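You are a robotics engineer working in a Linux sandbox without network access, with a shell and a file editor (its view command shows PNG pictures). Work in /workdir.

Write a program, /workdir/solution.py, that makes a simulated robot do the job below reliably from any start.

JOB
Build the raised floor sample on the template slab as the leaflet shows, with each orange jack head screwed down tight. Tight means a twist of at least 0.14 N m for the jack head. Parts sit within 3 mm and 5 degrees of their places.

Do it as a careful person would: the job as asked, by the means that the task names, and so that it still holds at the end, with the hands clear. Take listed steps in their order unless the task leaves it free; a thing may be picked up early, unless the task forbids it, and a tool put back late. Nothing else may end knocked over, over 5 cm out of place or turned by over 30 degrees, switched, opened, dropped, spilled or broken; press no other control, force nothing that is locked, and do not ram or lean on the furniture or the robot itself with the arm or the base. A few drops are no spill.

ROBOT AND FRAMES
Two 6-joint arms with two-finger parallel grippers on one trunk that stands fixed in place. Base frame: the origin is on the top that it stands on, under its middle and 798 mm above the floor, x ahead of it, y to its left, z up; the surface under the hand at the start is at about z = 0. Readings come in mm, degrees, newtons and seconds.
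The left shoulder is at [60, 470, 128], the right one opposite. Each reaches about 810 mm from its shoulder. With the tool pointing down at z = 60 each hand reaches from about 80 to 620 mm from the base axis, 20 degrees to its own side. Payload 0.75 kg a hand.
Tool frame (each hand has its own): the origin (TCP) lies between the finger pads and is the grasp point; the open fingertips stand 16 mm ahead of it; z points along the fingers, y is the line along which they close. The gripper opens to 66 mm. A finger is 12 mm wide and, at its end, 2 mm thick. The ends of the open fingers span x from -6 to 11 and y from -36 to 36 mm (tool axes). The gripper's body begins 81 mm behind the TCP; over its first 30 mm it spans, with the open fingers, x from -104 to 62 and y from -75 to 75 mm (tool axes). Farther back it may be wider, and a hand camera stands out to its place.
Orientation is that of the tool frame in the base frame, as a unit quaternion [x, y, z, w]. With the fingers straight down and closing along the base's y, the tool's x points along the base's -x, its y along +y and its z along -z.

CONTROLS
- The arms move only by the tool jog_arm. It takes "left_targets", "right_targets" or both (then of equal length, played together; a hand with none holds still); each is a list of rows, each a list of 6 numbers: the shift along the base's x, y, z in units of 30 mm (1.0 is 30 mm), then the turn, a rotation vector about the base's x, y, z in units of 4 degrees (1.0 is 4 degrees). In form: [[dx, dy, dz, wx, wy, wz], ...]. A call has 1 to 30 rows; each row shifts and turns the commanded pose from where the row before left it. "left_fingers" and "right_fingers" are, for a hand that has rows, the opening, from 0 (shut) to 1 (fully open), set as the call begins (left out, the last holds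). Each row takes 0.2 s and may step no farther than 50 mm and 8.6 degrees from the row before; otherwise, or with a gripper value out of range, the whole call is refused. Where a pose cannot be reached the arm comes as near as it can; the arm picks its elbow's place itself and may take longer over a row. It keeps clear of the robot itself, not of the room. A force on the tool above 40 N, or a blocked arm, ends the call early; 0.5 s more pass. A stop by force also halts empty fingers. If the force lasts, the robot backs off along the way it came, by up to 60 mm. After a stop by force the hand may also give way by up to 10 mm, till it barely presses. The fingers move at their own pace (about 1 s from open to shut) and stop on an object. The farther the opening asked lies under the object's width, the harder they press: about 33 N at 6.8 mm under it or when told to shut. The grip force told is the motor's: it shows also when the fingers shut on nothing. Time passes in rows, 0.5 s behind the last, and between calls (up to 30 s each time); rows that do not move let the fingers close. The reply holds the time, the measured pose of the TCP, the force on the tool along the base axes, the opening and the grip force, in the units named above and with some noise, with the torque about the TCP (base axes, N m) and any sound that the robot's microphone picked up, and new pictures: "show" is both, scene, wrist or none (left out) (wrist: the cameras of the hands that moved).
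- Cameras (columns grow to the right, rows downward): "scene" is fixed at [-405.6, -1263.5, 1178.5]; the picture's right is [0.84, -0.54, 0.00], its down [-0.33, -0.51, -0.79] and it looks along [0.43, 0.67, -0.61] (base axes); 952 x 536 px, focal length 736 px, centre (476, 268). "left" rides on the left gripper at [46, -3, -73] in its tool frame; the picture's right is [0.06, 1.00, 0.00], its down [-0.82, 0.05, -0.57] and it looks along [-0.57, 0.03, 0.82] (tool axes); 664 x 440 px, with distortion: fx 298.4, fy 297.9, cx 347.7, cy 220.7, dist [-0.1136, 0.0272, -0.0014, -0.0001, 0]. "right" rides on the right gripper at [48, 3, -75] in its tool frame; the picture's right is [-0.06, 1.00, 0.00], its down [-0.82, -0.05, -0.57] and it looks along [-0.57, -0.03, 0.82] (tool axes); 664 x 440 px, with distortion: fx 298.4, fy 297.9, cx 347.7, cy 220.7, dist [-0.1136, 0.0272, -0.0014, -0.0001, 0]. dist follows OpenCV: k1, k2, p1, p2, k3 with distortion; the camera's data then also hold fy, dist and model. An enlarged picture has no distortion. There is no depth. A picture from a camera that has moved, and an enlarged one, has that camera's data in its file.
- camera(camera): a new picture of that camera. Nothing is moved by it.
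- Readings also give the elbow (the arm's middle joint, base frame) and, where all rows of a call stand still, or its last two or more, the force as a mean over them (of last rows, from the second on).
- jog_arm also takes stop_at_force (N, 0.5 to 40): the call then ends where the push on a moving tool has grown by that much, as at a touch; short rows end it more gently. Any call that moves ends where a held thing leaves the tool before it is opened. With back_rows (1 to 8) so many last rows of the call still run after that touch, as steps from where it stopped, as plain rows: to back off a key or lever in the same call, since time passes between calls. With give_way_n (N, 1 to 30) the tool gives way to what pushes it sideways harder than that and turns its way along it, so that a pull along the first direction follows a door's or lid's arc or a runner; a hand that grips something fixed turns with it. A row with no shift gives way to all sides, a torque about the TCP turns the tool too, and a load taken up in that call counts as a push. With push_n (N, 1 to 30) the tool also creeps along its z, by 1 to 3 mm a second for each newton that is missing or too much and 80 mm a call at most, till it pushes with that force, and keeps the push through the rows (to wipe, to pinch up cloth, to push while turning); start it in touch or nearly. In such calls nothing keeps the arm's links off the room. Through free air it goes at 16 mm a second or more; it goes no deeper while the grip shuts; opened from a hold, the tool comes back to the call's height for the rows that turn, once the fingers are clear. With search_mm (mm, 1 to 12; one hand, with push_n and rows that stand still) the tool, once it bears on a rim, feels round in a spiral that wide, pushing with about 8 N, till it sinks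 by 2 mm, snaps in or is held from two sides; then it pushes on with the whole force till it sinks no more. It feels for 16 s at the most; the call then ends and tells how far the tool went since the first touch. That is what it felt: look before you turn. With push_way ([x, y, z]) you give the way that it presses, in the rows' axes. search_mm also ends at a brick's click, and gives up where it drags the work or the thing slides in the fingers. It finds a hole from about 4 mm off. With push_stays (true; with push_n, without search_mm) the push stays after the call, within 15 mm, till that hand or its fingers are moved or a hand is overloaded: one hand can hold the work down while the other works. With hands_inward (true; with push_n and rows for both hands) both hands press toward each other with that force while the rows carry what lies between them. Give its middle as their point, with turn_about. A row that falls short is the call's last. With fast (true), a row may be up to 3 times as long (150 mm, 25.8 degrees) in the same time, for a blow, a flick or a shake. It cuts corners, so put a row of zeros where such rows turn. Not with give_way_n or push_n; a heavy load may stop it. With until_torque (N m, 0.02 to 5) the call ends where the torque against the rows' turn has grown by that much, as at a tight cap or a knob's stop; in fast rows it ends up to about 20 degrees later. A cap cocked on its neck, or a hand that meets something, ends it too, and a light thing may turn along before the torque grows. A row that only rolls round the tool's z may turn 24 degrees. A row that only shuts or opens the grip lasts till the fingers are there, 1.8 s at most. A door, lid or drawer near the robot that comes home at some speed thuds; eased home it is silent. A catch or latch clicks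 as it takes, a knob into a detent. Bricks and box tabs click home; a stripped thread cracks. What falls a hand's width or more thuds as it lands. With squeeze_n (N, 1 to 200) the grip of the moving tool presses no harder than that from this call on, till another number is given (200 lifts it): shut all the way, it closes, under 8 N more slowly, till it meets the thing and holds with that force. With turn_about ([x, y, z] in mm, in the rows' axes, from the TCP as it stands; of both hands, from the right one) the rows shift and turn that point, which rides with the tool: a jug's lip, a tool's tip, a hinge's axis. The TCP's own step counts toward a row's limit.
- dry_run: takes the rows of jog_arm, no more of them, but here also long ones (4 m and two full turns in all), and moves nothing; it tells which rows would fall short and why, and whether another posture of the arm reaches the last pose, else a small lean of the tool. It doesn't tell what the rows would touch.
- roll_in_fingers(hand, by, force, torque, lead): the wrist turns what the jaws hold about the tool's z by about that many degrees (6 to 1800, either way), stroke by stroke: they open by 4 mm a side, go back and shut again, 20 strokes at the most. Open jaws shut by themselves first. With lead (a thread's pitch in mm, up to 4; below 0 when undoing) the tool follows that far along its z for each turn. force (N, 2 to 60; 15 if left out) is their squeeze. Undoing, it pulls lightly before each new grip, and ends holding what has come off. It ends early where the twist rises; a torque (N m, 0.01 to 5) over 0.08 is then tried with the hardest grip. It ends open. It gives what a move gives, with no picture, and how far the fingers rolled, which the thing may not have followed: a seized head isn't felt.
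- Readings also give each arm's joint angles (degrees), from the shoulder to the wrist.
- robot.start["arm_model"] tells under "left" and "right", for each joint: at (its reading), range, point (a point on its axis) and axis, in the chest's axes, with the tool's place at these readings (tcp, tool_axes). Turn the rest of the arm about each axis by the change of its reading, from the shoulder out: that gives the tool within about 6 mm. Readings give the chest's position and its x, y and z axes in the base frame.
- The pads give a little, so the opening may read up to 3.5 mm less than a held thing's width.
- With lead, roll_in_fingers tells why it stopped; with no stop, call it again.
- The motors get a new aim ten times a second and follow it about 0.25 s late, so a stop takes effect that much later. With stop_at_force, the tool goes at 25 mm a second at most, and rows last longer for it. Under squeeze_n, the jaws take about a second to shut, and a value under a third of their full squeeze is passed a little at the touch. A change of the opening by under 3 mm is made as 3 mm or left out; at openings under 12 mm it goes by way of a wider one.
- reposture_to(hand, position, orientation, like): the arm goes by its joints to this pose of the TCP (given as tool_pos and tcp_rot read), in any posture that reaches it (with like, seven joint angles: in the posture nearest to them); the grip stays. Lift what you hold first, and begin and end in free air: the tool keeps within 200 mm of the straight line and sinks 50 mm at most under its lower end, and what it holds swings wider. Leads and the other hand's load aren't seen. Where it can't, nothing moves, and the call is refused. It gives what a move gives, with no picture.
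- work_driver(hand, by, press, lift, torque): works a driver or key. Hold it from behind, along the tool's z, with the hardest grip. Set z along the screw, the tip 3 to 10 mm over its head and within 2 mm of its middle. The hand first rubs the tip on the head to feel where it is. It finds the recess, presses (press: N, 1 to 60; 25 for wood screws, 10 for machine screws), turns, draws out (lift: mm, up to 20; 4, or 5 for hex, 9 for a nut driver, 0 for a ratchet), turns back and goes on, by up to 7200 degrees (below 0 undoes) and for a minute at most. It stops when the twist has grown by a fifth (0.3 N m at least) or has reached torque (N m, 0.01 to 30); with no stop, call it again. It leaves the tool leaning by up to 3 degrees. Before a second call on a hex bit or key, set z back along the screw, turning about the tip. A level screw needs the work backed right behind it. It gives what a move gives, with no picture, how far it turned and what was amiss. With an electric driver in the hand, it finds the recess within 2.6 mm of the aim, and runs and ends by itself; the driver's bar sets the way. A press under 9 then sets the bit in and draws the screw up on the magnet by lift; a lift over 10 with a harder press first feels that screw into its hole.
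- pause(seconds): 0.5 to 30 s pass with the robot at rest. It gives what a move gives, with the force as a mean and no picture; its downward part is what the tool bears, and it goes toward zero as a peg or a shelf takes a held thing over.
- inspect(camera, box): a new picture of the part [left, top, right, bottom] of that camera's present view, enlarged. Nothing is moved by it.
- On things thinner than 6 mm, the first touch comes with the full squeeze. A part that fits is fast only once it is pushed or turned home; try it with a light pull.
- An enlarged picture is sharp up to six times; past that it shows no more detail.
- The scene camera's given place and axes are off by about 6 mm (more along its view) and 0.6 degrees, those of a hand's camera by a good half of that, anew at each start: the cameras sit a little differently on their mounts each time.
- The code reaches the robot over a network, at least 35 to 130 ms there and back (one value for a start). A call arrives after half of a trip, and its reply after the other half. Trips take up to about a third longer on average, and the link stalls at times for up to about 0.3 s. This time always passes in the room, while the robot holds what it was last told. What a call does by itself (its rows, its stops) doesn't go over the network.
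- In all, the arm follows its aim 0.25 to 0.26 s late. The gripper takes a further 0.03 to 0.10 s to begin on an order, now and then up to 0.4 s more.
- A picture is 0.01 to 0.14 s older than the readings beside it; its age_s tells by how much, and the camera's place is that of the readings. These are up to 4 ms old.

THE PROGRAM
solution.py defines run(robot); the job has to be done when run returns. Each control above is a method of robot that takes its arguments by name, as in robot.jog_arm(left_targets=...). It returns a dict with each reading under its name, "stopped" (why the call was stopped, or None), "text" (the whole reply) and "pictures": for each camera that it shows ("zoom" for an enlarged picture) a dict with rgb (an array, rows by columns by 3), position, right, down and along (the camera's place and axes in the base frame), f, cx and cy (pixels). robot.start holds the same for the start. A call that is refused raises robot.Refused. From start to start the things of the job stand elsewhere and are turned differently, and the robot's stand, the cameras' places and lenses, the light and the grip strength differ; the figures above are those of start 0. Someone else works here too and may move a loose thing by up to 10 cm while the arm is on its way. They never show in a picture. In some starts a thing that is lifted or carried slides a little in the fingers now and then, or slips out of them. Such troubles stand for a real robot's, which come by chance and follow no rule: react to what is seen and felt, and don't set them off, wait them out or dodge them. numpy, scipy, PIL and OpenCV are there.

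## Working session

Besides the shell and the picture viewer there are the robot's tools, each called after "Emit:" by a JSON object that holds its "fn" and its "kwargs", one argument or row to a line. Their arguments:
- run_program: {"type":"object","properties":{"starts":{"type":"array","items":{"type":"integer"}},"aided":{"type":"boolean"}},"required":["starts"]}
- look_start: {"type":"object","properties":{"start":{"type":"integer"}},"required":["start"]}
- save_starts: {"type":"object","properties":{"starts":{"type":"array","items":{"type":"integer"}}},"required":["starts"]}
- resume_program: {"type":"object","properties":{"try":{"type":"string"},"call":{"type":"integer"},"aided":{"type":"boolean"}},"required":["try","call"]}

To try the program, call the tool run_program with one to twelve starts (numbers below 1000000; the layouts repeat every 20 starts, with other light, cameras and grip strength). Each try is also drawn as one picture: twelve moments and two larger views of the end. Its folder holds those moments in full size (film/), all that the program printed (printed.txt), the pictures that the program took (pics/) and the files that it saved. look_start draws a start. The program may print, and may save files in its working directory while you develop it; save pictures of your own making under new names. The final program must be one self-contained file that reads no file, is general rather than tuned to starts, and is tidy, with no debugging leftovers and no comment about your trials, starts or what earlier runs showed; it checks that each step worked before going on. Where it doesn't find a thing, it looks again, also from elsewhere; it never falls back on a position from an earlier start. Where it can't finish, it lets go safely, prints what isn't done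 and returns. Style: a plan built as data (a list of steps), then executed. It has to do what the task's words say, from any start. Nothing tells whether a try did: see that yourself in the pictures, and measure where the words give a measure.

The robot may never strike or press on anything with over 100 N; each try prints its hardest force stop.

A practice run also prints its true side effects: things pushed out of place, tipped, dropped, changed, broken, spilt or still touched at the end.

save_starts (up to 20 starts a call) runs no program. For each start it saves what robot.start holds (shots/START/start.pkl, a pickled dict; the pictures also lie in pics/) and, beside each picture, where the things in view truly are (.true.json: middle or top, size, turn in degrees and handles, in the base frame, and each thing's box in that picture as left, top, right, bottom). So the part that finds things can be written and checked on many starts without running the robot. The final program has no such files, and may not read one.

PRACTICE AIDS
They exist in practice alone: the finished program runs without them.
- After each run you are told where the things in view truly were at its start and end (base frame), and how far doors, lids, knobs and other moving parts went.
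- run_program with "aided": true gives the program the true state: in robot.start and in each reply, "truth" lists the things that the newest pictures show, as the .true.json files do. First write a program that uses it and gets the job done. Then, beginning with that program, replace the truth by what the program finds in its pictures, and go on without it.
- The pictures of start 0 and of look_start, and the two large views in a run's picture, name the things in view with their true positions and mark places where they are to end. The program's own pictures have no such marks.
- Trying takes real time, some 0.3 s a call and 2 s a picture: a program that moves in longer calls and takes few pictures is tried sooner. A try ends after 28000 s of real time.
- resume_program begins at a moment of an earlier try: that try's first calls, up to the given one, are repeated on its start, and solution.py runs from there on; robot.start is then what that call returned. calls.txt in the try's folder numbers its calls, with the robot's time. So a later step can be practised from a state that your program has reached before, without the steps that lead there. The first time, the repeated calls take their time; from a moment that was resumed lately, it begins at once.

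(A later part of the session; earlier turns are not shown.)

```bash
cd /workdir && cat src/e_arm.py
```

```text
# ---------------------------------------------------------------- arms

UPPER_ARM, FOREARM, HAND = np.array([60.0, 0.0, 300.0]), 300.0, 200.0
JOINT_RANGE = np.array([(-172, 172), (-100, 67), (33, 164), (-172, 172), (12, 123), (-170, 170)], float)
DOWN, FULL_OPENING, ROW_UNITS = rot((0, 180, 0)), 66.0, np.array([30.0, 30, 30, 4, 4, 4])
CEILING = 335.0             # above this height a hand can hardly point down
JOINT_STIFFNESS = 4800.0    # N mm for each degree, at the shoulder and the elbow
PRELOAD = 14.0              # N that keep a foot in its pocket while its head is turned
FREE_TWIST, TIGHT_TWIST = 0.11, 0.33    # N m as the wrist reads them, its own friction included


def about_y(angle):
    return rot((0, angle, 0))


def about_z(angle):
    return rot((0, 0, angle))


def forward(q, shoulder):
    """The tool's pose at the joint angles q."""
    upper = about_z(q[0]) @ about_y(q[1])
    lower = upper @ about_y(q[2])
    hand = lower @ about_z(q[3]) @ about_y(q[4]) @ about_z(q[5])
    return pose(shoulder + upper @ UPPER_ARM + FOREARM * lower[:, 2] + HAND * hand[:, 2], hand)


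def backward(T, shoulder):
    """Joint angles for a pose of the tool, elbow up; out of reach, those of the stretched arm."""
    wrist = T[:3, 3] - HAND * T[:3, 2] - shoulder
    upper, bend = norm(UPPER_ARM), np.degrees(np.arctan2(UPPER_ARM[0], UPPER_ARM[2]))
    span = min(norm(wrist), upper + FOREARM)
    at_shoulder, at_elbow = np.degrees(np.arccos(np.clip([
        (upper ** 2 + span ** 2 - FOREARM ** 2) / (2 * upper * span),
        (upper ** 2 + FOREARM ** 2 - span ** 2) / (2 * upper * FOREARM)], -1, 1)))
    heading, slope = np.degrees([np.arctan2(wrist[1], wrist[0]), np.arctan2(norm(wrist[:2]), wrist[2])])
    q = [heading, slope - at_shoulder - bend, 180 - at_elbow + bend]
    R = (about_z(q[0]) @ about_y(q[1] + q[2])).T @ T[:3, :3]
    return np.r_[q, np.degrees([np.arctan2(R[1, 2], R[0, 2]), np.arccos(np.clip(R[2, 2], -1, 1)),
                                np.arctan2(R[2, 1], -R[2, 0])])]


def pointing(position, yaw=0.0, lean=0.0):
    """A tool pose with the fingers down; at yaw 0 the camera looks along x, and a lean lifts its view."""
    return pose(position, about_z(yaw) @ about_y(-lean) @ DOWN)


def drawn_back(tool, distance):
    """The pose moved upward within the plane of the fingers."""
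    return shifted(tool, distance * unit(UP - tool[2, 1] * tool[:3, 1]))


@dataclass
class Sighting:
    """Where the camera saw the slab at a reading of the tool, and how surely."""
    reading: np.ndarray
    slab: np.ndarray
    weight: np.ndarray


class Calibration:
    """How an arm differs from its readings: joint offsets, the place of its base, the camera's mount."""

    SPREAD = np.array([1.0, 1.0, 1.0, 4.0, 3.0, 4.0, 100, 100, 3, 0.5, 0.5, 10, 3.5, 3.5, 6.0, 0.4, 0.4, 0.4])

    def __init__(self, values, shoulder, mount):
        self.values, self.shoulder, self.offsets = values, shoulder, values[:6]
        self.base, self.camera = motion(values[6:12], shoulder), mount @ pose(values[12:15], rot(values[15:]))

    def tool(self, reading):
        return self.base @ forward(backward(reading, self.shoulder) + self.offsets, self.shoulder)

    def joints(self, T):
        return backward(inv(self.base) @ T, self.shoulder) - self.offsets


class Arm:
    """One arm with its camera. Poses are true ones: the calibration turns them into readings and back."""

    def __init__(self, robot, name):
        self.robot, self.name, self.side = robot, name, 1 if name == "left" else -1
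        self.shoulder = np.array([60.0, 470.0 * self.side, 128.0])
        self.take(robot.start)
        hangs = norm(rotvec(self.reading[:3, :3] @ DOWN.T)) < 3     # then it is commanded straight down, and sags
        self.aim = pose(self.reading[:3, 3], DOWN) if hangs else self.reading
        self.lens = robot.start["pictures"][name]
        self.mount = inv(self.reading) @ View(self.lens).T
        self.shut = False
        self.forget()

    def forget(self):
        self.model = Calibration(np.zeros(len(Calibration.SPREAD)), self.shoulder, self.mount)
        self.sightings, self.fingertips, self.gains = [], None, np.ones(3)

    def take(self, reply):
        turn = Rotation.from_quat(reply[self.name + "_tcp_rot"]).as_matrix()
        self.reading = pose(reply[self.name + "_tool_pos"], turn)
        self.opening, self.thrust = reply[self.name + "_grip_width"], reply[self.name + "_wrist_force"][2]
        self.twist, self.reply = reply[self.name + "_torque"][2], reply

    @property
    def tool(self):
        return self.model.tool(self.reading)

    @property
    def command(self):
        return self.model.tool(self.aim)

    def leeway(self, T):
        """How far the joint nearest to its limit stays from it; below zero the pose is out of reach."""
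        q = self.model.joints(T)
        return float(min((q - JOINT_RANGE[:, 0]).min(), (JOINT_RANGE[:, 1] - q).min()))

    def within_reach(self, T):
        """The pose, drawn down and toward the shoulder as far as it takes for elbow and wrist to reach it."""
        T = raised(T, min(CEILING - T[2, 3], 0))
        toward = unit((self.shoulder - T[:3, 3] + HAND * T[:3, 2]) * (1, 1, 0))
        nearer = (shifted(T, toward * way) for way in range(0, 300, 4))
        return next((T for T in nearer for q in [self.model.joints(T)]
                     if q[2] > JOINT_RANGE[2, 0] + 2 and q[4] < JOINT_RANGE[4, 1]), T)

    def readings(self, start, goal, pace):
        """Readings on the straight way from one to the true goal, the wrist rolling the way its joint allows."""
        ends = [start, forward(self.model.joints(goal), self.shoulder)]
        rolls = [backward(T, self.shoulder)[5] for T in ends]
        first, last = (T[:3, :3] @ about_z(-roll) for T, roll in zip(ends, rolls))
        swing, shift = rotvec(last @ first.T), ends[1][:3, 3] - start[:3, 3]
        for count in itertools.count(max(1, int(np.ceil(norm(shift) / pace)))):
            way = [pose(start[:3, 3] + s * shift, rot(swing * s) @ first @ about_z(np.interp(s, (0, 1), rolls)))
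                   for s in np.linspace(0, 1, count + 1)]
            if max(norm(difference(b, a)[3:]) for a, b in zip(way, way[1:])) <= min(8.4, 1 + pace / 4):
                return way[1:]

    def jog(self, steps, opening=None, **options):
        """Shift and turn the command by these steps, one to a row; tells whether no awaited torque has ended them."""
        if opening is not None:
            options[self.name + "_fingers"], self.shut = float(np.clip(opening / FULL_OPENING, 0, 1)), opening == 0
        for first in range(0, len(steps), 30):
            some = np.array(steps[first:first + 30], float)
            self.take(self.robot.jog_arm(**{self.name + "_targets": (some / ROW_UNITS).tolist()}, **options))
            for step in some:
                self.aim = nudged(self.aim, step)
            why = self.reply["stopped"]
            if why or any("out of reach" in key for key in self.reply):
                short, self.aim = norm(difference(self.aim, self.reading)), self.reading
                if why and "until_torque" in options and "torque" in why:
                    return False
                if why or short > 20:
                    raise Mishap(f"the {self.name} arm stopped: {why or 'out of reach'}")
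        return True

    def move(self, *poses, pace=45.0, rest=0, **options):
        """Go through the poses in straight lines, pace mm to a row."""
        way = [self.aim]
        for T in poses:
            way += self.readings(way[-1], T, pace)
        return self.jog([difference(b, a) for a, b in zip(way, way[1:])] + [np.zeros(6)] * rest, **options)

    def grip(self, opening):
        self.jog([np.zeros(6)], opening)

    def rise(self, height):
        clear = drawn_back(self.command, height / 2)
        self.move(*map(self.within_reach, (clear, raised(clear, height / 2))), pace=14, rest=1)

    def descend(self, goal):
        """Come down on the goal through free air in stages, making up for the lag that each one shows."""
        bias = np.zeros(6)
        for height in (38, 20, 8, 0, 0, 0):
            stage = self.within_reach(drawn_back(goal, height))
            self.move(self.within_reach(nudged(stage, bias)), pace=9)
            miss = difference(self.tool, stage)
            if height < 30 and miss[2] > 6 and self.thrust > 8:
                raise Mishap("the fingers met something")
            if height == 0 and miss[2] < 1.2:
                break
            bias -= 0.8 * np.clip(miss, -10, 10)

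    def lower(self, goal, rim, push, lever=30.0):
        """Feel down toward the goal, steering while above the rim, till the tool bears with the push.

        The lever is how far from the tool the aim matters. Tells how far above the goal it has stopped.
        """
        bias, free, dawdles = difference(self.command, goal) * (0, 0, 1, 0, 0, 0), [], 0
        self.move(self.within_reach(nudged(goal, bias)), pace=20)
        for _ in range(60):
            miss = difference(self.tool, goal)
            above = miss[2] - rim
            if above > 2 and self.thrust < 6 or not free:
                free.append(self.thrust)
            if self.thrust - np.median(free[-6:]) > push + 4 * (above > 3) or miss[2] < -4:
                break
            step = np.clip((above - 4) / 3, 2, 7)
            if above > -1:
                bias -= np.clip(miss, -3, 3) * (0.7, 0.7, 0, 0.5, 0.5, 0.5)
                if above < 5 and norm(miss[:2]) + lever * np.radians(abs(miss[5])) > 1.3 and dawdles < 6:
                    step, dawdles = 0.7, dawdles + 1
            bias[2] -= step
            self.move(nudged(goal, bias), pace=8)
        return miss[2]

    def bear(self, force):
        """Bend shoulder and elbow alone, so that a tool that is held up presses straight down with that much more."""
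        q = backward(self.aim, self.shoulder)
        levers = norm((self.reading[:3, 3] - self.shoulder)[:2]), FOREARM * np.sin(np.radians(q[1] + q[2]))
        q[1:3] += force * np.array(levers) / JOINT_STIFFNESS
        self.jog([difference(forward(q, self.shoulder), self.aim) / 3] * 3)

    def turn(self, angle, **options):
        """Turn the tool clockwise about the upright, the command keeping its lead on it."""
        start, lead = self.tool, difference(self.command, self.tool)
        angles = np.linspace(0, angle, 1 + int(np.ceil(angle / 5)))[1:]
        return self.move(*(nudged(nudged(start, np.r_[np.zeros(5), -a]), lead) for a in angles), **options)

    def stroke(self, sweep):
        """Screw what the fingers hold on by up to sweep degrees, in small steps wherever it may resist.

        Tells how far it went, and whether it has become tight.
        """
        start, turned, easy = yaw_of(self.tool), 0.0, 0
        self.bear(PRELOAD)
        for _ in range(50):
            easy = easy + 1 if self.twist < FREE_TWIST else 0
            if easy < 4:
                self.turn(3)
            elif not self.turn(sweep - turned, until_torque=0.15):
                self.bear(PRELOAD)
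                easy = 0
            turned = wrap(start - yaw_of(self.tool) - sweep / 2) + sweep / 2
            if self.twist > TIGHT_TWIST or turned > sweep - 4:
                break
        tight = self.twist > TIGHT_TWIST
        self.bear(-0.6 * PRELOAD)
        return turned, tight

    def look(self, focus=None, radius=0.0):
        """A view from the hand: all it sees, or enlarged to a ball of that radius around the focus."""
        size = np.array(self.lens["rgb"].shape[1::-1])
        centre, half = size / 2, size / 2
        if focus is not None:
            local = apply(inv(self.tool @ self.model.camera), focus)
            half = size / 2 * np.clip(self.lens["f"] * radius / local[2] / (size[1] / 2), 0.2, 1)
            centre = (self.lens["cx"], self.lens["cy"]) + self.lens["f"] * local[:2] / local[2]
            centre = np.clip(centre, half, size - half)
        box = [int(round(v)) for v in np.r_[centre - half, centre + half]]
        return self.view_of(self.robot.inspect(camera=self.name, box=box)["pictures"]["zoom"])

    def view_of(self, picture):
        view = View(picture, self.gains)
        view.reading, view.T = self.reading, self.tool @ self.model.camera
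        view.blind = [(finger_cover(self.opening), inv(self.model.camera))]
        return view

    def balance(self, view):
        """Set the camera's colour gains so that the grey fingers look grey."""
        pixels = np.mgrid[8:view.size[0]:8, 8:view.size[1]:8].reshape(2, -1).T
        fingers = [(finger_wedges(self.opening, 70, -1.5), view.T @ inv(self.model.camera))]
        colours = view.sample(pixels[cast(fingers, view.eye, view.rays(pixels))[3] >= 0][None])[0]
        gains = self.gains * COLOURS[FINGER] / (np.median(colours, axis=0) + 1)
        self.gains = gains / gains.mean()

    def sight_fingers(self, views):
        """Find the open fingertips in the view that shows them best; this ties the camera to the hand."""
        tips = finger_wedges(self.opening, 22)
        for tip in tips:
            tip.lines = [line for line in tip.lines if max(line[0][2], line[1][2]) > FINGERTIP[2] - 1]
        behind = [([box((-300, 300), (-300, 300), (100, 110), PINE, False)], np.eye(4))]
        for view in views:
            view.T, view.blind = self.mount, []
        found = max((fit([view], [(tips, np.eye(4))], behind, [4, 4, 7, 0.4, 0.4, 0.4], view.eye, 10)
                     for view in views), key=lambda found: found.support)
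        if found.support < 0.45:
            raise Mishap(f"the {self.name} camera doesn't show the fingertips")
        self.fingertips = apply(inv(self.mount) @ found.M, FINGERTIP)

    def sight_slab(self, view, slab, others, doubt):
        """Fit the slab in a view whose camera may be turned by doubt degrees, starting from many such turns."""
        bodies, read, reach = [(SLAB.solids, slab)], view.T, 3 + 0.035 * norm(view.eye - slab[:3, 3])

        def fitted(camera, spread, pivot, reach):
            view.T = camera
            found = fit([view], bodies, others, np.repeat(spread, 3), pivot, reach)
            return found, inv(found.M) @ camera

        turns = itertools.product(np.arange(-doubt, doubt + 1, 3), repeat=2)
        rough = [fitted(read @ pose(rotation=rot((*turn, 0))), (6, 2), read[:3, 3], reach)[1] for turn in turns]
        _, camera = max((fitted(T, (20, 5), slab[:3, 3], 4) for T in rough), key=lambda pair: pair[0].support)
        found, camera = fitted(camera, (20, 5), slab[:3, 3], 3)
        view.T = read
        covariance = np.linalg.inv(found.information + 1e-3 * np.eye(6)) + np.diag(np.square([0.2] * 3 + [0.06] * 3))
        return Sighting(view.reading, inv(camera) @ slab, np.linalg.cholesky(np.linalg.inv(covariance)).T), found

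    def calibrate(self, slab):
        """Find the calibration that agrees with the sightings, dropping those that the others speak against."""
        def misfit(values):
            model = Calibration(values, self.shoulder, self.mount)
            terms = [s.weight @ difference(model.tool(s.reading) @ model.camera @ s.slab, slab) for s in self.sightings]
            if self.fingertips is not None:
                terms.append((apply(model.camera, self.fingertips) - FINGERTIP) / 0.4)
            return np.concatenate([values / Calibration.SPREAD] + terms)

        best = least_squares(misfit, self.model.values, method="lm")
        self.model = Calibration(best.x, self.shoulder, self.mount)
        misses = np.linalg.norm(best.fun[len(best.x):][:6 * len(self.sightings)].reshape(-1, 6), axis=1)
        if len(misses) > 4 and misses.max() > 5:
            del self.sightings[misses.argmax()]
            self.calibrate(slab)
```

```bash
cd /workdir && cat src/g_plan.py; cat t67.py; cat devtail.py; cat x_drop.py
```

```text
# ---------------------------------------------------------------- choosing how to hold things

HOVER, HEADROOM, GAP, NARROW_GAP = 55.0, 25.0, 7.5, 3.8
CLUTTER_HEIGHT, CLEAR_WIDTH, SHOULDER_RADIUS = 58.0, 470.0, 115.0


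# Points on the gripper's body, its camera and the wrist, in the tool frame.
HAND_BODY = np.vstack([lattice((-104, 62), (-75, 75), (z, z)) for z in (-81, -111)]
                      + [lattice((x, x), (-24, 24), (z, z)) for x, z in ((63, -61), (76, -80))]
                      + [lattice((-45, 45), (-45, 45), (-200, -200))])


def finger_points(opening):
    wedges = [wedge.corners.reshape(2, 4, 3) for wedge in finger_wedges(opening, 80, taper=0.5)]
    return np.vstack([tip + s * (root - tip) for tip, root in wedges for s in np.linspace(0, 1, 15) ** 1.5])


def grips(kind):
    """The poses of the tool on an upright part, each with what its offset from the middle costs."""
    return [(pose((along, 0, kind.hold + up), about_y(-lean) @ DOWN) @ pose(-np.array(kind.pad)),
             (along / 15) ** 2 + up / 2)
            for along, up in kind.offsets for lean in np.linspace(-kind.lean, kind.lean, 13)
            if lean >= 0 or not along]


def blindness(T, sight):
    """What it costs that the hand's camera doesn't look along this line."""
    return (1 + unit(T[:2, 0]) @ unit(np.array(sight[:2]))) * min(norm(sight[:2]) / 60, 1.5)


class Judge:
    """Tells what a pose of a hand costs in lean, reach, nearness to things and failures; inf if it can't be taken."""

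    def __init__(self, site, kind, *without):
        self.relief, self.bare = (Relief(site.bodies(*without), margin) for margin in (3.0, 0.0))
        self.slab, self.failures = site.slab.T, np.reshape(site.failures, (-1, 4, 4))
        self.openings = [min(kind.width + 2 * gap, FULL_OPENING) for gap in (GAP, NARROW_GAP)]
        self.fingers = [finger_points(opening) for opening in self.openings]

    def room(self, T):
        """The opening that suits a pose, narrow between near things, and what the nearness costs the fingers."""
        clearance = self.relief.clearance(apply(T, self.fingers[0]))
        if clearance > -4:
            return self.openings[0], max(3 - clearance, 0)
        return self.openings[1], 12 if self.bare.clearance(apply(T, self.fingers[1])) > -4 else np.inf

    def __call__(self, arm, T, rise):
        lean = 180 - tilt_of(T)
        if lean > 52:
            return np.inf
        leeway = arm.leeway(T)
        leeway = min(leeway, arm.leeway(raised(T, rise))) if leeway > 0 else leeway
        if leeway <= 0:
            return np.inf
        points = apply(T, HAND_BODY)
        beside = np.abs(apply(inv(self.slab), points)[:, 1]) > CLEAR_WIDTH
        body = (points[:, 2] - np.maximum(self.relief.under(points), beside * CLUTTER_HEIGHT)).min()
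        shoulder = np.linalg.norm((points - arm.shoulder)[:, :2], axis=1).min() - SHOULDER_RADIUS
        if body < 3 or shoulder < -25:
            return np.inf
        failures = (np.linalg.norm((self.failures - T)[:, :2] / (0.4, 0.4, 0.3, 30), axis=(1, 2)) < 1).sum()
        return ((lean / 15) ** 2 + 40 * T[2, 1] ** 2 + 0.3 * max(15 - leeway, 0) + self.room(T)[1]
                + 0.3 * max(18 - body, 0) + 0.6 * max(-shoulder, 0) + 6 * failures + abs(arm.model.joints(T)[5]) / 300)

    def outlook(self, T):
        """What it costs that the camera looks away from the slab."""
        return blindness(T, self.slab[:3, 3] - T[:3, 3])


@dataclass
class Way:
    """How a part gets to its seat: which arm takes it, by which grip, and the tool's pose at both ends."""
    cost: float
    part: Part = None
    arm: "Arm" = None
    grip: np.ndarray = None
    pick: np.ndarray = None
    put: np.ndarray = None


def cheapest(options):
    return min(options, key=lambda option: option[0])


def picks(site, arms, part, at=None):
    """For each arm and grip, the cost and the pose of the best way to take the part, or to take it at that pose."""
    if at is None:
        at = flat(*part.middle[:2], MAT_HEIGHT + 30) if part.toppled else part.T
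    judge = Judge(site, part.kind, part)
    tools = [[at @ turn @ grip for turn in part.kind.turns] for grip, _ in grips(part.kind)]
    return [cheapest((judge(arm, tool, HOVER - 15) + 0.4 * blindness(tool, part.sight), tool) for tool in ways)
            for arm in arms for ways in tools]


def puts(site, arms, kind, seat, *without):
    """For each arm and grip, the cost and the pose of the best way to hold a part in the seat."""
    judge = Judge(site, kind, *without, *[part for part in site.built() if part.kind is kind is BOARD])
    return [cheapest((judge(arm, tool, kind.depth + 15) + judge.outlook(tool) + cost, tool)
                     for tool in (seat @ turn @ grip for turn in kind.turns))
            for arm in arms for grip, cost in grips(kind)]


def best_way(part, arms, takings, puttings):
    choices = [(arm, grip) for arm in arms for grip, _ in grips(part.kind)]
    return min((Way(taking[0] + putting[0], part, arm, grip, taking[1], putting[1])
                for (arm, grip), taking, putting in zip(choices, takings, puttings)), key=lambda way: way.cost)


def allot(site, arms, kind, places):
    """Share the loose parts out among the places that are still open; returns the way to the first place."""
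    parts = site.strays(kind) or site.loose(kind)
    takings = [picks(site, arms, part) for part in parts]
    puttings = [puts(site, arms, kind, site.seat(kind, place), *parts) for place in places[:len(parts)]]
    ways = [[best_way(part, arms, taking, putting) for part, taking in zip(parts, takings)] for putting in puttings]
    costs = [[min(way.cost, 200 if row is ways[0] else 100) for way in row] for row in ways]
    return ways[0][linear_sum_assignment(costs)[1][0]]


def righting(site, arms, part):
    """The way to take a toppled part so that the hand can stand it up."""
    kind, leans = part.kind, range(-45, 46, 5)
    if kind.long:
        tools = [part.T @ pose(kind.solids[0].centre, rot((roll, 0, 0))) @ turn @ pointing((0, 0, 8), 0, lean)
                 for roll in (-90, 90) for turn in kind.turns for lean in leans]
    else:
        tools = [pointing(apply(part.T, (0, 0, kind.hold)), heading_of(part.T[:3, 2]) + turn, lean)
                 for turn in (0, 180) for lean in leans]
    judge = Judge(site, kind, part)
    return min((Way(judge(arm, tool, HOVER - 15) + ((180 - tilt_of(inv(part.T) @ tool)) / 15) ** 2,
                    part, arm, inv(part.T) @ tool, tool) for arm in arms for tool in tools), key=lambda way: way.cost)


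def shifting(site, arms, part):
    """The way to take an upright part only to put it down elsewhere."""
    takings = picks(site, arms, part)
    return best_way(part, arms, takings, [(0, None)] * len(takings))


def setting_down(site, arm, part, held, onward):
    """The tool's pose for putting a held part on a free piece of the mat, as upright as it can be.

    onward tells what it costs to bring the part from there to its place.
    """
    kind, grip = part.kind, inv(held)
    judge, relief = Judge(site, kind, part), Relief(site.bodies(part), 22.0)
    spots = [site.ground[1] @ flat(x, y, -SLAB_HEIGHT, yaw) for x in range(-90, 201, 30)
             for y in range(-380, 381, 30) for yaw in range(0, 360, 45)]
    spots = [T for T in spots if np.abs(relief.under(apply(T, kind.bulk)) - MAT_HEIGHT).max() < 1]
    lean, hinge = 180 - tilt_of(grip), unit(np.cross(UP, grip[:3, 2]))
    ways = [(kind.resting(hinge * left) @ grip, (left / 20) ** 2 + 20 * (left > kind.steady))
            for left in {max(lean - most, 0) for most in (30, 38, 45, 50)}]
    options = [(*cheapest((judge(arm, tool, 30) + cost + norm(difference(tool, arm.tool)) / 150, tool)
                          for way, cost in ways for tool in [T @ way]), T) for T in spots]
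    best = (np.inf, None)
    for cost, tool, T in sorted(options, key=lambda option: option[0]):
        if cost < best[0] - 2:
            best = cheapest([best, (cost + min(onward(T), 60), tool)])
    return best


def reaching(site, arms, part, point, most_lean):
    """The arm, the first one by choice, and the pose that bring a tool to a point on a part as upright as can be."""
    judge = Judge(site, part.kind, part, *site.built())
    cost, arm, tool = cheapest(
        (judge(arm, tool, 0) + 4 * (lean / most_lean) ** 2 + 0.3 * judge.outlook(tool) + arms.index(arm), arm, tool)
        for arm in arms for lean in np.linspace(0, most_lean, 5) for yaw in range(0, 360, 30)
        for tool in [pointing(point, yaw, lean)])
    if cost == np.inf:
        raise Mishap(f"no hand reaches the {part.kind.name}")
    return arm, tool


def winding(site, arms, part):
    """The arm, its first pose and the angle of the strokes for a jack head; at far reach they are short and lean."""
    judge, point = Judge(site, part.kind, part, *site.built()), apply(part.T, (0, 0, part.kind.hold))
    for (lean, sweep), arm in itertools.product(((0, 300), (3, 120), (6, 120), (10, 100)), arms):
        heading = heading_of(point - arm.shoulder)
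        tools = [pointing(point, heading + turn, lean) for turn in np.linspace(sweep / 2, -sweep / 2, 7)]
        if all(judge(arm, tool, 20) < np.inf and arm.leeway(tool) > 6 for tool in tools):
            return arm, tools[0], sweep
    raise Mishap(f"no hand can turn the {part.kind.name}")
# replay the gauge of a run offline
import sys;from t40 import *
class Replay:
    class Refused(Exception): pass
    def __init__(s,run):
        s.L,s.P=dv.load('runs/'+run);s.i=0
        s.start=dict(s.L[0][3]);s.start['pictures']={h:dv.pic(f'runs/{run}/pics/000_{h}.png') for h in('left','right')}
    def inspect(s,**k):
        p=s.P[s.i];s.i+=1;return dict(pictures={'zoom':p})
def gauge(run,ims=None):
    r=Replay(run);b=Builder(r)
    for a in b.arms:
        p=r.start['pictures'][a.name]
        first=[l for l in r.L if l[1]=='jog_arm' and a.name+'_targets' not in l[2]][0][3]   # a reply before this arm has moved?
    st=pickle.load(open('shots/%s/start.pkl'%run.split('start')[1],'rb'));r.start=st;b=Builder(r)
    def travel(arm,*_): arm.take(r.P[r.i]['read'])
    b.travel=travel
    f=Arm.sight_slab
    def ss(a,v,slab,o,d):
        s,found=f(a,v,slab,o,d)
        if ims is not None: T=v.T;v.T=slab@inv(s.slab);ims.append(dv.draw(v,[(SLAB.solids,slab)],o));v.T=T
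        return s,found
    Arm.sight_slab=ss
    try: b.gauge(None)
    except Mishap as e: print(e)
    Arm.sight_slab=f
    return b
if __name__=='__main__':
    ls=lib.least_squares
    def spy(f,x,**k):
        r=ls(f,x,**k);m=r.fun[18:];n=len(m)//6;print(np.linalg.norm(m[:6*n].reshape(-1,6),axis=1).round(1),m[6*n:].round(1),r.x[[0,1,2,3,4,5,12,13,14]].round(1));return r
    lib.least_squares=spy
    ims=[];b=gauge(sys.argv[1],ims);dv.mont(ims[-6:],3,'v_a.png',.8)


# ================= dev harness
import time as wall, pickle, base64, zlib, traceback, sys
np.set_printoptions(suppress=True,precision=1,linewidth=220)
LOG=[];_f=None;MAXCALLS=1800;MAXWALL=5400;MAXSTOPS=10;STOPS=[];T0=wall.time();NOW=[0.];RESUME=None;UNTIL=99;BASE=0
class Watchdog(BaseException): pass
def note(*a):
    global _f
    if _f is None: _f=open('notes.txt','w')
    print('[%d t%.0f w%.0f]'%(BASE+len(LOG),NOW[0],wall.time()-T0),*[round(float(x),2) if isinstance(x,(float,np.floating)) else x for x in a],file=_f,flush=True)
class Logged:
    def __init__(s,robot): s._r=robot;s.start=robot.start;s.Refused=robot.Refused
    def __getattr__(s,name):
        f=getattr(s._r,name)
        def call(**k):
            if len(LOG)>MAXCALLS or len(STOPS)>MAXSTOPS or wall.time()-T0>MAXWALL: raise Watchdog()
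            w=wall.time();r=f(**k);NOW[0]=r.get('time_s',NOW[0])
            if 'force' in str(r.get('stopped')): STOPS.append(1)
            d={a:b for a,b in r.items() if a not in('pictures','arm_model')};d['wall']=wall.time()-w
            LOG.append((BASE+len(LOG)+1,name,k,d,{c:{a:b for a,b in p.items() if a!='rgb'} for c,p in r.get('pictures',{}).items()}))
            e={k:v for k,v in r.items() if k not in('stopped','text','time_s','pictures','truth','chest position','chest axes') and not k.startswith(('left_','right_')) and 'allow a turn' not in k}
            if name!='inspect' and (r.get('stopped') or e): note('   !',name,r.get('stopped'),e)
            return r
        return call
def P6(T): return np.r_[T[:3,3],tilt_of(T),yaw_of(T)]
def spy(owner,name,after,before=None):
    f=getattr(owner,name) if owner else globals()[name]
    def g(*a,**k):
        if before: before(*a,**k)
        r=f(*a,**k)
        if after: after(r,*a,**k)
        return r
    setattr(owner,name,g) if owner else globals().__setitem__(name,g)
def lean(T): return 180-tilt_of(T)
spy(Arm,'sight_slab',lambda r,a,*_:note('  slab',a.name,r[1].support,int(r[1].count)))
spy(Arm,'sight_fingers',lambda r,a,*_:note('  fingers',[(round(f.support,2),*difference(f.M,np.eye(4))[:3].round(1).tolist()) for f in _lf]))
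spy(Builder,'gauge',lambda r,b,*_:[note('cal',a.name,a.model.values,'n',len(a.sightings),'slab',P6(b.site.slab.T)) for a in b.arms])
spy(Builder,'survey',lambda r,b,*_:note('  has',sum(p.place is None for p in b.site.parts),' | '.join('%s %s t%d'%(p.kind.name[-6:],p.middle[:2].round(),tilt_of(p.T)) for p in b.site.parts if p.place is None)))
spy(Site,'search',lambda r,s,v,k,*_:note('   search',k.name,' | '.join('%.2f(%.2f) %s t%d'%(f.score,f.support,f.middle.round(),tilt_of(f.T)) for f in r if f.score>.45)))
spy(None,'allot',lambda w,*_:note('  way',w.cost,w.arm.name,P6(w.part.T),'lean',lean(w.pick),lean(w.put),'yaw',round(wrap(yaw_of(w.pick)+180)),round(wrap(yaw_of(w.put)+180)),'grip',w.grip[:3,3],'leeway',w.arm.leeway(w.pick),w.arm.leeway(w.put)))
spy(None,'righting',lambda w,*_:note('  righting',w.cost,w.arm.name,'lean',lean(w.pick),lean(w.grip)))
spy(None,'shifting',lambda w,*_:note('  shifting',w.cost,w.arm.name))
spy(None,'reaching',lambda r,*_:note('  reaching',r[0].name,P6(r[1])))
spy(None,'setting_down',lambda r,s,a,p,h,o:note('  setting_down',r[0],r[1] is not None and (P6(r[1]@h),lean(r[1]))))
spy(Arm,'descend',lambda r,a,g:note('  down',difference(a.tool,g),'F',a.thrust))
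spy(Builder,'take',lambda r,b,a,*_:note('  took',a.opening,a.reply[a.name+'_gripper_force']))
_ex=[0]
spy(Builder,'examine',lambda r,b,v:note('  held',r,difference(inv(_ex[0])@b.hold.T,np.eye(4)),'w',b.hold.arm.opening),lambda b,v:_ex.__setitem__(0,b.hold.T))
_in=[0]
spy(None,'refit',lambda r,v,k,T,*_:_in[0] or note('    refit',k.name,r[1],difference(r[0],T)))
spy(None,'search',lambda *a,**k:_in.__setitem__(0,0),lambda *a,**k:_in.__setitem__(0,1))
_lf=[]
spy(None,'fit',lambda r,*a,**k:(_lf.append(r),_lf.__setitem__(slice(None),_lf[-6:])))
spy(Site,'locate',lambda r,s,v,p:note('    locate',[(round(f.support,2),int(f.count)) for f in _lf[-2:]],'slab',P6(s.slab.T),'corr',np.r_[apply(r,p.middle)-p.middle,rotvec(r)]),lambda *a:_lf.clear())
_hist=[]
spy(Arm,'jog',lambda r,a,*_,**k:_hist.append((a.tool,a.thrust)))
spy(Arm,'lower',lambda r,a,g,*_:note('  lower',r,' '.join('%.1f,%.1f,%.1f,%.1f:%.0f'%(*difference(T,g)[[0,1,2,5]],F) for T,F in _hist[-14:])),lambda *a:_hist.clear())
spy(Builder,'measure',lambda r,b,a,p,*g:note('  measured',r,p.kind.name,P6(inv(b.site.slab.T)@p.T)))
spy(None,'winding',lambda r,*_:note('  winding',r[0].name,P6(r[1]),r[2]))
_tw=[]
spy(Arm,'turn',lambda r,a,ang,**k:_tw.append('%d:%.2f,%.0f,%.1f'%(a.reply[a.name+'_joint angles'][6],a.twist,a.thrust,a.tool[2,3])))
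spy(Arm,'stroke',lambda r,a,*_:note('  stroke',r[0],r[1],'w',a.opening,' '.join(_tw)),lambda a,*_:(_tw.clear(),_tw.append('z%.1f'%a.tool[2,3])))
spy(Builder,'press',None,lambda *a:note('  press'))
spy(Builder,'set_down',None,lambda *a:note('  set_down'))
spy(Builder,'refind',None,lambda *a:note('  refind'))
def print(*a,_p=print,**k):
    if 'file' not in k: note('MISHAP',*a,[(round(f.support,2),int(f.count)) for f in _lf[-2:]])
    _p(*a,**k)
def snapshot(b):
    return dict(arms=[(a.model.values,a.mount,a.aim,a.gains,{k:v for k,v in a.lens.items() if k!='rgb'}) for a in b.arms],busy=[b.arms.index(a) for a in b.busy],
                ground=b.site.ground[1],slab=b.site.slab.T,parts=[(LAYERS.index(p.kind),p.T,p.sight,p.place,p.way and (b.arms.index(p.way.arm),p.way.put)) for p in b.site.parts],call=BASE+len(LOG))
def restore(b,s):
    for a,(v,m,aim,g,lens) in zip(b.arms,s['arms']): a.mount=m;a.model=Calibration(v,a.shoulder,m);a.aim=aim;a.gains=g
    b.busy=[b.arms[i] for i in s['busy']];b.site=Site(s['ground']);b.site.slab.T=s['slab'];b.site.parts=[Part(LAYERS[k],T,si,pl,w and Way(0,arm=b.arms[w[0]],put=w[1])) for k,T,si,pl,w in s['parts']]
SNAPS={};_attempt=Builder.attempt
def attempt(b,step):
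    global BASE
    i=[s is step for s in PLAN].index(True)
    if RESUME:
        if i<RESUME['step']: return True
        if i==RESUME['step']: restore(b,RESUME);BASE=RESUME['call']
    if i>=UNTIL: return True
    if b.site: SNAPS[i]=dict(snapshot(b),step=i)
    note('STEP',i,step);ok=_attempt(b,step)
    return ok
Builder.attempt=attempt
_run=run
def run(robot):
    if RESUME:
        robot.start['pictures']={n:dict(a[4],rgb=np.zeros((440,664,3),np.uint8)) for n,a in zip(('right','left'),RESUME['arms'])}
    try: _run(Logged(robot))
    except BaseException: print(traceback.format_exc()[-700:])
    finally:
        note('END');pickle.dump(LOG,open('log.pkl','wb'));pickle.dump(SNAPS,open('snaps.pkl','wb'))

# ---- dev only: let go of the load on its way, to practise the recovery
import random
RND=random.Random();ARMED=[None];DROPS=[0];PD={'jack foot':.3,'jack head':.3,'batten':.65,'floorboard':.65}
_ins=Builder.insert;_jog=Arm.jog
def insert(b,way,place):
    k=way.part.kind;n=DROPS.count(k.name)
    ARMED[0]=(RND.uniform(.3,1.),b) if RND.random()<PD[k.name]*.8**n and n<3 else None
    try: return _ins(b,way,place)
    finally: ARMED[0]=None
def jog(a,steps,opening=None,**k):
    if not ARMED[0] or ARMED[0][1].hold is None or ARMED[0][1].hold.arm is not a: return _jog(a,steps,opening,**k)
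    (f,b),ARMED[0]=ARMED[0],None;n=max(1,int(f*(len(steps)-1)));w=a.opening
    _jog(a,steps[:n]);b.hold.follow();DROPS.append(b.hold.part.kind.name);note('FORCED DROP',f,P6(inv(b.site.slab.T)@b.hold.part.T))
    _jog(a,list(steps[n:n+1])+[np.zeros(6)],66 if w<45 else w+12);_jog(a,[np.zeros(6)],0)
    raise Mishap('forced drop')
Builder.insert=insert;Arm.jog=jog;MAXCALLS=1900;MAXWALL=3900
```

```bash
cd /workdir && cat src/h_job.py
```

```text
# ---------------------------------------------------------------- the job

# Poses of a hand as x, y (from the slab, y toward its own side), z, yaw (toward the other side) and lean.
OVERVIEWS = [(0, 300, 330, 90, 0), (-50, 200, 330, 60, 0), (70, 250, 300, 110, 10)]
GAUGING = [(-15, 130, 150, 90, 8), (-15, 130, 150, 15, 8), (-15, 130, 150, 150, 8), (-75, 170, 210, 50, 0),
           (-115, 130, 120, 40, 20), (55, 150, 130, 110, 10)]
SURVEYS = ([(115, 280, 290, 0, 0), (-45, 330, 320, 0, 0), (45, 560, 330, 90, 0), (45, 410, 330, 90, 0)],
           [(0, 250, 330, 90, 0), (-70, 80, 300, 10, 0), (-110, 250, 300, 0, -10), (130, 450, 300, 0, 10),
            (120, 480, 300, 140, 0), (45, 660, 330, 90, 0)])
PARKING, AHEAD = (230, 430, 300, 20, 0), pose((350, 0, 0))

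ATTEMPTS, TIME_LIMIT = 9, 6000


@dataclass
class Step:
    action: str
    kind: Kind = SLAB
    place: tuple = None

    def __str__(self):
        return f"{self.action} {self.kind.name}" + (f" at {self.place[:2]}" if self.place else "")


PLAN = ([Step("gauge")]
        + [Step("set", FOOT, (x, y, 0)) for y in (95, -95) for x in (60, -60)]
        + [Step(action, HEAD, (x, y, 0)) for y in (-95, 95) for x in (60, -60) for action in ("set", "screw")]
        + [Step("set", BATTEN, (x, 0, 90)) for x in (60, -60)]
        + [Step("set", BOARD, (0, y, 0)) for y in (28.5, -28.5)]
        + [Step("check", BOARD, (0, 28.5, 0))])


def open_places(site, kind):
    return [step.place for step in PLAN if step.action == "set" and step.kind is kind and not site.at(kind, step.place)]


def stance(arm, spot, origin=np.eye(4)):
    x, y, z, yaw, lean = spot
    return arm.within_reach(pointing((origin[0, 3] + x, origin[1, 3] + arm.side * y, z), -arm.side * yaw, lean))


def stepped_back(tool, kind):
    """The pose from which the camera sees the near end of a long part, too."""
    return shifted(tool, unit(tool[:3, 0] * (1, 1, 0)) * 80 * kind.long)


@dataclass
class Hold:
    """A part in a hand, with its pose in the tool frame and the opening at which the fingers met it."""
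    arm: Arm
    part: Part
    T: np.ndarray
    width: float

    def follow(self):
        self.part.T = self.arm.tool @ self.T


class Builder:
    def __init__(self, robot):
        self.arms, self.mishaps = [Arm(robot, "right"), Arm(robot, "left")], (Mishap, robot.Refused)
        self.site, self.hold, self.goal = None, None, None
        self.busy, self.surveys = list(self.arms), list(SURVEYS)
        self.overviews = {arm: itertools.cycle(OVERVIEWS) for arm in self.arms}

    @property
    def time(self):
        return max(arm.reply["time_s"] for arm in self.arms)

    @property
    def busy_first(self):
        return sorted(self.arms, key=lambda arm: arm not in self.busy)

    # ---- getting about

    def travel(self, arm, goal, opening=None):
        """Take the hand and its load to the goal over all that is in the way, with the other hand parked."""
        for other in [other for other in self.busy if other is not arm]:
            self.park(other)
        self.busy, self.goal = [arm], goal
        self.fly(arm, goal, opening)

    def park(self, arm):
        self.fly(arm, stance(arm, PARKING), FULL_OPENING)

    def fly(self, arm, goal, opening):
        start, top = arm.tool, 140.0
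        load = self.hold if self.hold and self.hold.arm is arm else None
        if self.site:
            points = [HAND_BODY, finger_points(arm.opening)] + ([apply(load.T, load.part.kind.bulk)] if load else [])
            relief, points = Relief(self.site.bodies(load and load.part), 15.0), np.vstack(points)
            relief.heights = np.maximum(relief.heights, CLUTTER_HEIGHT - 10)
            way = [start] + [arm.model.tool(reading) for reading in arm.readings(arm.reading, goal, 15)]
            top = max(T[2, 3] + HEADROOM - relief.clearance(apply(T, points)) for T in way)
        poses = []
        if norm(difference(goal, start) * (1, 1, 0, 2, 2, 2)) > 25:
            rise, fall = top + 10 - start[2, 3], top - goal[2, 3]
            poses += [raised(start, height) for height in (30, rise) if 0 < height <= rise]
            poses += [raised(goal, max(fall, 15))]
        arm.move(*map(arm.within_reach, poses + [goal]), pace=35 if load else 45, rest=1, opening=opening)

    # ---- finding things

    def find_slab(self, arm, known):
        """Sight the slab from a hand whose errors aren't known yet; returns its pose, a known one by choice."""
        mat = [([box(*TABLE.T, (0, MAT_HEIGHT), TEAL, False)], np.eye(4))]
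        for spot in itertools.islice(self.overviews[arm], len(OVERVIEWS)):
            self.travel(arm, stance(arm, spot, *known or [AHEAD]), FULL_OPENING)
            arm.balance(arm.look())
            view = arm.look()
            finds = search(view, SLAB, [], mat, np.array([(200.0, -320.0), (520.0, 320.0)]), 3, least=0.3)
            guesses = known + [levelled(SLAB.like(find.T, np.eye(4)), MAT_HEIGHT + SLAB_HEIGHT) for find in finds]
            fits = [(*arm.sight_slab(view, slab, mat, 6), slab) for slab in guesses]
            for sighting, found, slab in sorted(fits, key=lambda fitted: -fitted[1].support):
                if found.support > 0.55 and found.count > 40:
                    arm.sightings.append(sighting)
                    return known[0] if known else slab
        raise Mishap("the slab isn't found")

    def gauge(self, _step):
        """Calibrate both arms on the slab, which also fixes where the slab is."""
        self.site, known = None, []
        for arm in self.arms:
            arm.forget()
            slab, closeups = self.find_slab(arm, known), []
            for spot in GAUGING:
                slab = self.adjust(arm, slab)
                self.travel(arm, stance(arm, spot, slab))
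                closeups.append(arm.look(apply(arm.tool, FINGERTIP), 34))
                sighting, found = arm.sight_slab(arm.look(), slab, [(GROUND, slab)], 6 if len(arm.sightings) < 3 else 3)
                if found.support > 0.55:
                    arm.sightings.append(sighting)
            arm.sight_fingers(closeups)
            known = [self.adjust(arm, slab)]
            if len(arm.sightings) < 5:
                raise Mishap(f"the {arm.name} camera didn't see the slab well enough")
        self.site = Site(known[0])

    def adjust(self, arm, slab):
        """Calibrate an arm; the first arm's base says where the slab is."""
        arm.calibrate(slab)
        if arm is self.arms[0]:
            slab = levelled(inv(arm.model.base) @ slab, slab[2, 3])
            arm.calibrate(slab)
        return slab

    def survey(self, spots):
        """Look over the table with both hands and list the parts that are still missing."""
        site, finds = self.site, []

        def missing(kind):
            return len(site.loose(kind)) < len(open_places(site, kind))

        for arm in self.busy_first:
            for spot in spots:
                self.calm(self.travel, arm, stance(arm, spot, site.slab.T), FULL_OPENING)
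                view = arm.look()
                finds += [(find, view.eye) for kind in filter(missing, LAYERS[1:])
                          for find in site.search(view, kind, view.eye + 60 * view.T[:3, 2], 380, 4)]
        for find, eye in sorted(finds, key=lambda pair: -site.credit(pair[0])):
            if missing(find.kind) and site.credit(find) > 0.55:
                site.parts.append(Part(find.kind, find.T, find.middle - eye))

    def spot(self, arm, part, half, least):
        """Look for a part around where it was; tells whether it is seen."""
        view = arm.look()
        finds = [find for find in self.site.search(view, part.kind, part.middle, half, 3, part)
                 if find.score > least and find.support > 0.45 or find.support > 0.65]
        if finds:
            best = max(finds, key=lambda find: find.score + find.support - norm(find.middle - part.middle) / 1000)
            part.T, part.sight = part.kind.like(best.T, part.T), best.middle - view.eye
        return bool(finds)

    def refind(self, arm, part):
        """Look for a part from higher up and from two sides; one that isn't seen is struck off the list."""
        for yaw in (heading_of(part.middle - arm.shoulder), -arm.side * 100):
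            position = np.r_[part.middle[:2], 270] - about_z(yaw) @ (35, 0, 0)
            self.travel(arm, arm.within_reach(pointing(position, yaw)), FULL_OPENING)
            if self.spot(arm, part, 230, 0.58):
                return
        self.site.parts.remove(part)
        self.site.phantoms.append(part.middle)
        raise Mishap(f"a {part.kind.name} isn't where it was")

    # ---- setting parts

    def choose(self, kind, place):
        """The way to bring a part to the place, or else to lay one so that it can be brought."""
        site = self.site
        places = [place] + [other for other in open_places(site, kind) if other != place]
        while len(site.loose(kind)) < len(places) and self.surveys:
            self.survey(self.surveys.pop(0))
        if len(site.loose(kind)) >= len(places):
            self.surveys = list(SURVEYS)
        if not site.loose(kind):
            site.phantoms.clear()
            raise Mishap(f"no {kind.name} is found")
        way = allot(site, self.arms, kind, places)
        if way.part.toppled:
            way = righting(site, self.arms, way.part)
        elif way.cost == np.inf:
            way = shifting(site, self.arms, way.part)
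        if way.cost == np.inf:
            self.refind(min(self.arms, key=lambda arm: norm(arm.shoulder - way.part.middle)), way.part)
            raise Mishap(f"no hand can take the {kind.name}")
        return way

    def fetch(self, kind, place):
        """Take a part for the place, looking at it from close by first."""
        for _ in range(9):
            way = self.choose(kind, place)
            arm, part = way.arm, way.part
            before = way.pick @ inv(way.grip)
            self.travel(arm, raised(way.pick, HOVER), Judge(self.site, kind, part).room(way.pick)[0])
            if not self.spot(arm, part, 130, 0.5):
                self.site.failures.append(way.pick)
                self.refind(arm, part)
                continue
            now = kind.like(part.T, before)
            if norm(difference(now, before)) < 12:
                self.take(arm, part, now @ way.grip)
                if way.put is not None:
                    return way
                self.set_down()
        raise Mishap(f"the {kind.name} doesn't stay in one place")

    def seize(self, arm, part, tool):
        arm.descend(tool)
        arm.grip(0)
        if abs(arm.opening - part.width) > 4:
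            raise Mishap(f"the fingers missed the {part.kind.name}")

    def take(self, arm, part, tool):
        self.seize(arm, part, tool)
        T = inv(arm.tool) @ part.T
        T[1, 3] -= apply(T, part.kind.solids[0].centre if part.kind.long else (0, 0, part.kind.hold))[1]
        self.hold = Hold(arm, part, T, arm.opening)
        arm.rise(36)
        if part.kind.long:
            self.examine(arm.look())

    def examine(self, view):
        """See how the part lies in the fingers, where it may have slid or swung; tells whether it is seen."""
        hold, kind = self.hold, self.hold.part.kind
        hold.follow()
        tool, others = hold.arm.tool, self.site.bodies(hold.part)
        T, support = refit(view, kind, hold.part.T, others, 2, 3, 3, 5)
        if support < 0.62:
            guesses = [tool @ pose((0, 0, slide), about_y(swing)) @ hold.T for slide in (0, 8) for swing in (-9, 0, 9)]
            T, support = likeliest([(T, support + 0.02)] + [refit(view, kind, G, others, 4, 6, 3, 10) for G in guesses])
        if support > 0.44:
            hold.T, hold.part.T = inv(tool) @ T, T
        return support > 0.44

    def insert(self, way, place):
        """Bring the held part into its seat, measuring part and seat in one picture before each try."""
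        arm, hold, kind = way.arm, self.hold, way.part.kind
        turned = way.put @ inv(way.grip)
        hold.T = kind.like(hold.T, inv(way.grip))
        for over_middle, probe in ((False, 0), (True, 0), (False, 1.2), (False, -1.2)):
            aside = (self.site.slab.T[:3, 3] - turned[:3, 3]) * (1, 1, 0) * (over_middle or kind.long)
            self.travel(arm, stepped_back(shifted(turned, aside + UP * (kind.depth + 28)) @ inv(hold.T), kind))
            view = arm.look()
            if not self.examine(view):
                raise Mishap(f"the {kind.name} has shifted in the fingers")
            correction = self.site.locate(view, hold.part)
            tool = inv(correction) @ kind.like(self.site.seat(kind, place), turned) @ inv(hold.T) @ pose((probe, 0, 0))
            left = arm.lower(tool, kind.depth, kind.push, max(kind.sockets[-1][0], 30))
            if left < kind.drop and (left < 3 or not self.examine(arm.look()) or tilt_of(hold.part.T) < 2.5):
                return
            arm.rise(kind.depth + 36)
        raise Mishap(f"the {kind.name} doesn't go into its seat")

    def release(self):
        arm, part = self.hold.arm, self.hold.part
        self.hold.follow()
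        self.hold = None
        arm.move(raised(arm.command, 4))
        arm.grip(part.kind.width + part.kind.slack)
        arm.rise(HOVER)

    def measure(self, arm, part, *guesses):
        """Find a part on the slab from where the hand is, starting from these poses; tells whether it is seen."""
        before, view = self.site.slab.T, arm.look()
        view.T = self.site.locate(view, part) @ view.T
        slide, others = self.site.slab.T @ inv(before), self.site.bodies(part)
        T, support = likeliest(refit(view, part.kind, slide @ T, others, 3, 2, 2, 6) for T in guesses)
        if support > 0.45:
            part.T = part.kind.like(T, part.T)
        return support > 0.45

    def press(self, part):
        """Push a part that sticks on its pegs down with the shut fingers, toward its higher end."""
        kind = part.kind
        along = kind.sockets[-1][0] * np.clip(np.degrees(part.T[2, 0]) / 2, -0.7, 0.7)
        top = apply(part.T, (along, 0, kind.solids[0].corners[:, 2].max()))
        arm, tool = reaching(self.site, self.busy_first, part, top + UP * FINGERTIP[2], 35)
        tool = pose(top, tool[:3, :3]) @ pose(-FINGERTIP)
        self.travel(arm, raised(tool, 30), 0)
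        arm.grip(0)
        arm.lower(raised(tool, -kind.depth), kind.depth, 12)
        arm.rise(45)

    def settle(self, part, place):
        """See whether a part sits in its place, pressing a long one home if it sticks."""
        kind, arm, part.place = part.kind, part.way.arm, None
        for tries in range(4):
            if kind.long or tries:
                self.travel(arm, stepped_back(raised(part.way.put, HOVER + 10 * tries), kind), FULL_OPENING)
            seat = kind.like(self.site.seat(kind, place), part.T)
            if not self.measure(arm, part, seat, part.T):
                continue
            miss = difference(part.T, kind.like(self.site.seat(kind, place), part.T))
            if norm(miss[:2]) > 3.5 or abs(miss[5]) > 3.5:
                return False
            if miss[2] < 2 and tilt_of(part.T) < (1.5 if kind.long else 4):
                part.place = place
                return True
            if not kind.long or tries == 3:
                return False
            self.press(part)
        return False

    def set(self, step):
        """Bring a part to its place and see that it sits there."""
        way = self.fetch(step.kind, step.place)
        way.part.way = way
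        self.insert(way, step.place)
        self.release()
        if not self.calm(self.settle, way.part, step.place):
            raise Mishap(f"the {step.kind.name} doesn't sit in its place")

    def check(self, step):
        """See that a part still sits in its place, and set it again if it doesn't."""
        part = self.site.at(step.kind, step.place)
        if not (part and self.calm(self.settle, part, step.place)):
            self.set(step)

    def screw(self, step):
        """Screw a jack head down stroke by stroke till it is tight, and see that it has gone the whole way."""
        part = self.site.at(HEAD, step.place)
        arm, tool, sweep = winding(self.site, self.busy_first, part)
        _, lookout = reaching(self.site, [arm], part, tool[:3, 3], 10)

        def home():
            return raised(self.site.seat(HEAD, step.place), -THREAD_LENGTH)

        def thread_left():
            self.travel(arm, raised(lookout, HOVER - 8), FULL_OPENING)
            if not self.measure(arm, part, *(raised(home(), share * THREAD_LENGTH) for share in (0, 0.5, 1))):
                raise Mishap("the jack head isn't seen in its place")
            return part.T[2, 3] - home()[2, 3]

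        left, tight = thread_left(), False
        for _ in range(2 + 1300 // sweep):
            grasp = pose(apply(home(), (0, 0, HEAD.hold + max(left, 0) - 2)), tool[:3, :3])
            arm.move(arm.within_reach(raised(grasp, 42)))
            self.seize(arm, part, grasp)
            turned, tight = arm.stroke(sweep)
            arm.grip(FULL_OPENING)
            arm.rise(HOVER)
            left -= turned / 360 * THREAD_PITCH
            if tight or left < -2.5:
                break
        if thread_left() > 5 or not tight:
            raise Mishap("the jack head isn't down tight")

    # ---- mishaps

    def recover(self):
        """Free the hand that was at work, and find what it had again."""
        arm, hold = self.busy[0], self.hold
        if hold and abs(arm.opening - hold.width) < 5:
            return self.set_down()
        self.hold = None
        if hold:
            hold.follow()
            self.site.let_fall(hold.part)
        if arm.shut:
            arm.grip(arm.opening + 2 * GAP)
        arm.rise(HOVER)
        if hold:
            self.refind(arm, hold.part)

    def set_down(self):
        """Put the held part on the mat."""
        site, arm, part = self.site, self.hold.arm, self.hold.part
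        self.hold.follow()
        puttings = puts(site, self.arms, part.kind, site.seat(part.kind, open_places(site, part.kind)[0]), part)
        cost, tool = setting_down(site, arm, part, self.hold.T,
                                  lambda T: best_way(part, self.arms, picks(site, self.arms, part, T), puttings).cost)
        if cost == np.inf:
            tool = raised(arm.tool, -Relief(site.bodies(part)).clearance(apply(part.T, part.kind.corners)))
        self.travel(arm, raised(tool, 28))
        arm.lower(raised(tool, -6), 6, 3.5)
        self.release()

    def attempt(self, step):
        """Do a step, with a few more tries after mishaps; tells whether it is done."""
        if self.site:
            self.site.failures.clear()
        for tries in range(ATTEMPTS):
            try:
                if tries:
                    self.surveys = list(SURVEYS)
                    self.recover()
                getattr(self, step.action)(step)
                return True
            except self.mishaps as mishap:
                self.heed(mishap)
            if self.time > TIME_LIMIT:
                break
        self.calm(self.recover)
        return False

    def calm(self, action, *arguments):
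        """Do an action, and again if it meets a mishap."""
        for _ in range(3):
            try:
                return action(*arguments)
            except self.mishaps as mishap:
                self.heed(mishap)

    def heed(self, mishap):
        print(mishap)
        if self.site:
            self.site.failures.append(self.goal)


def run(robot):
    builder = Builder(robot)
    for index, step in enumerate(PLAN):
        if not builder.attempt(step):
            print("Not done: " + "; ".join(map(str, PLAN[index:])))
            break
    for arm in builder.busy_first:
        builder.calm(builder.park, arm)
```

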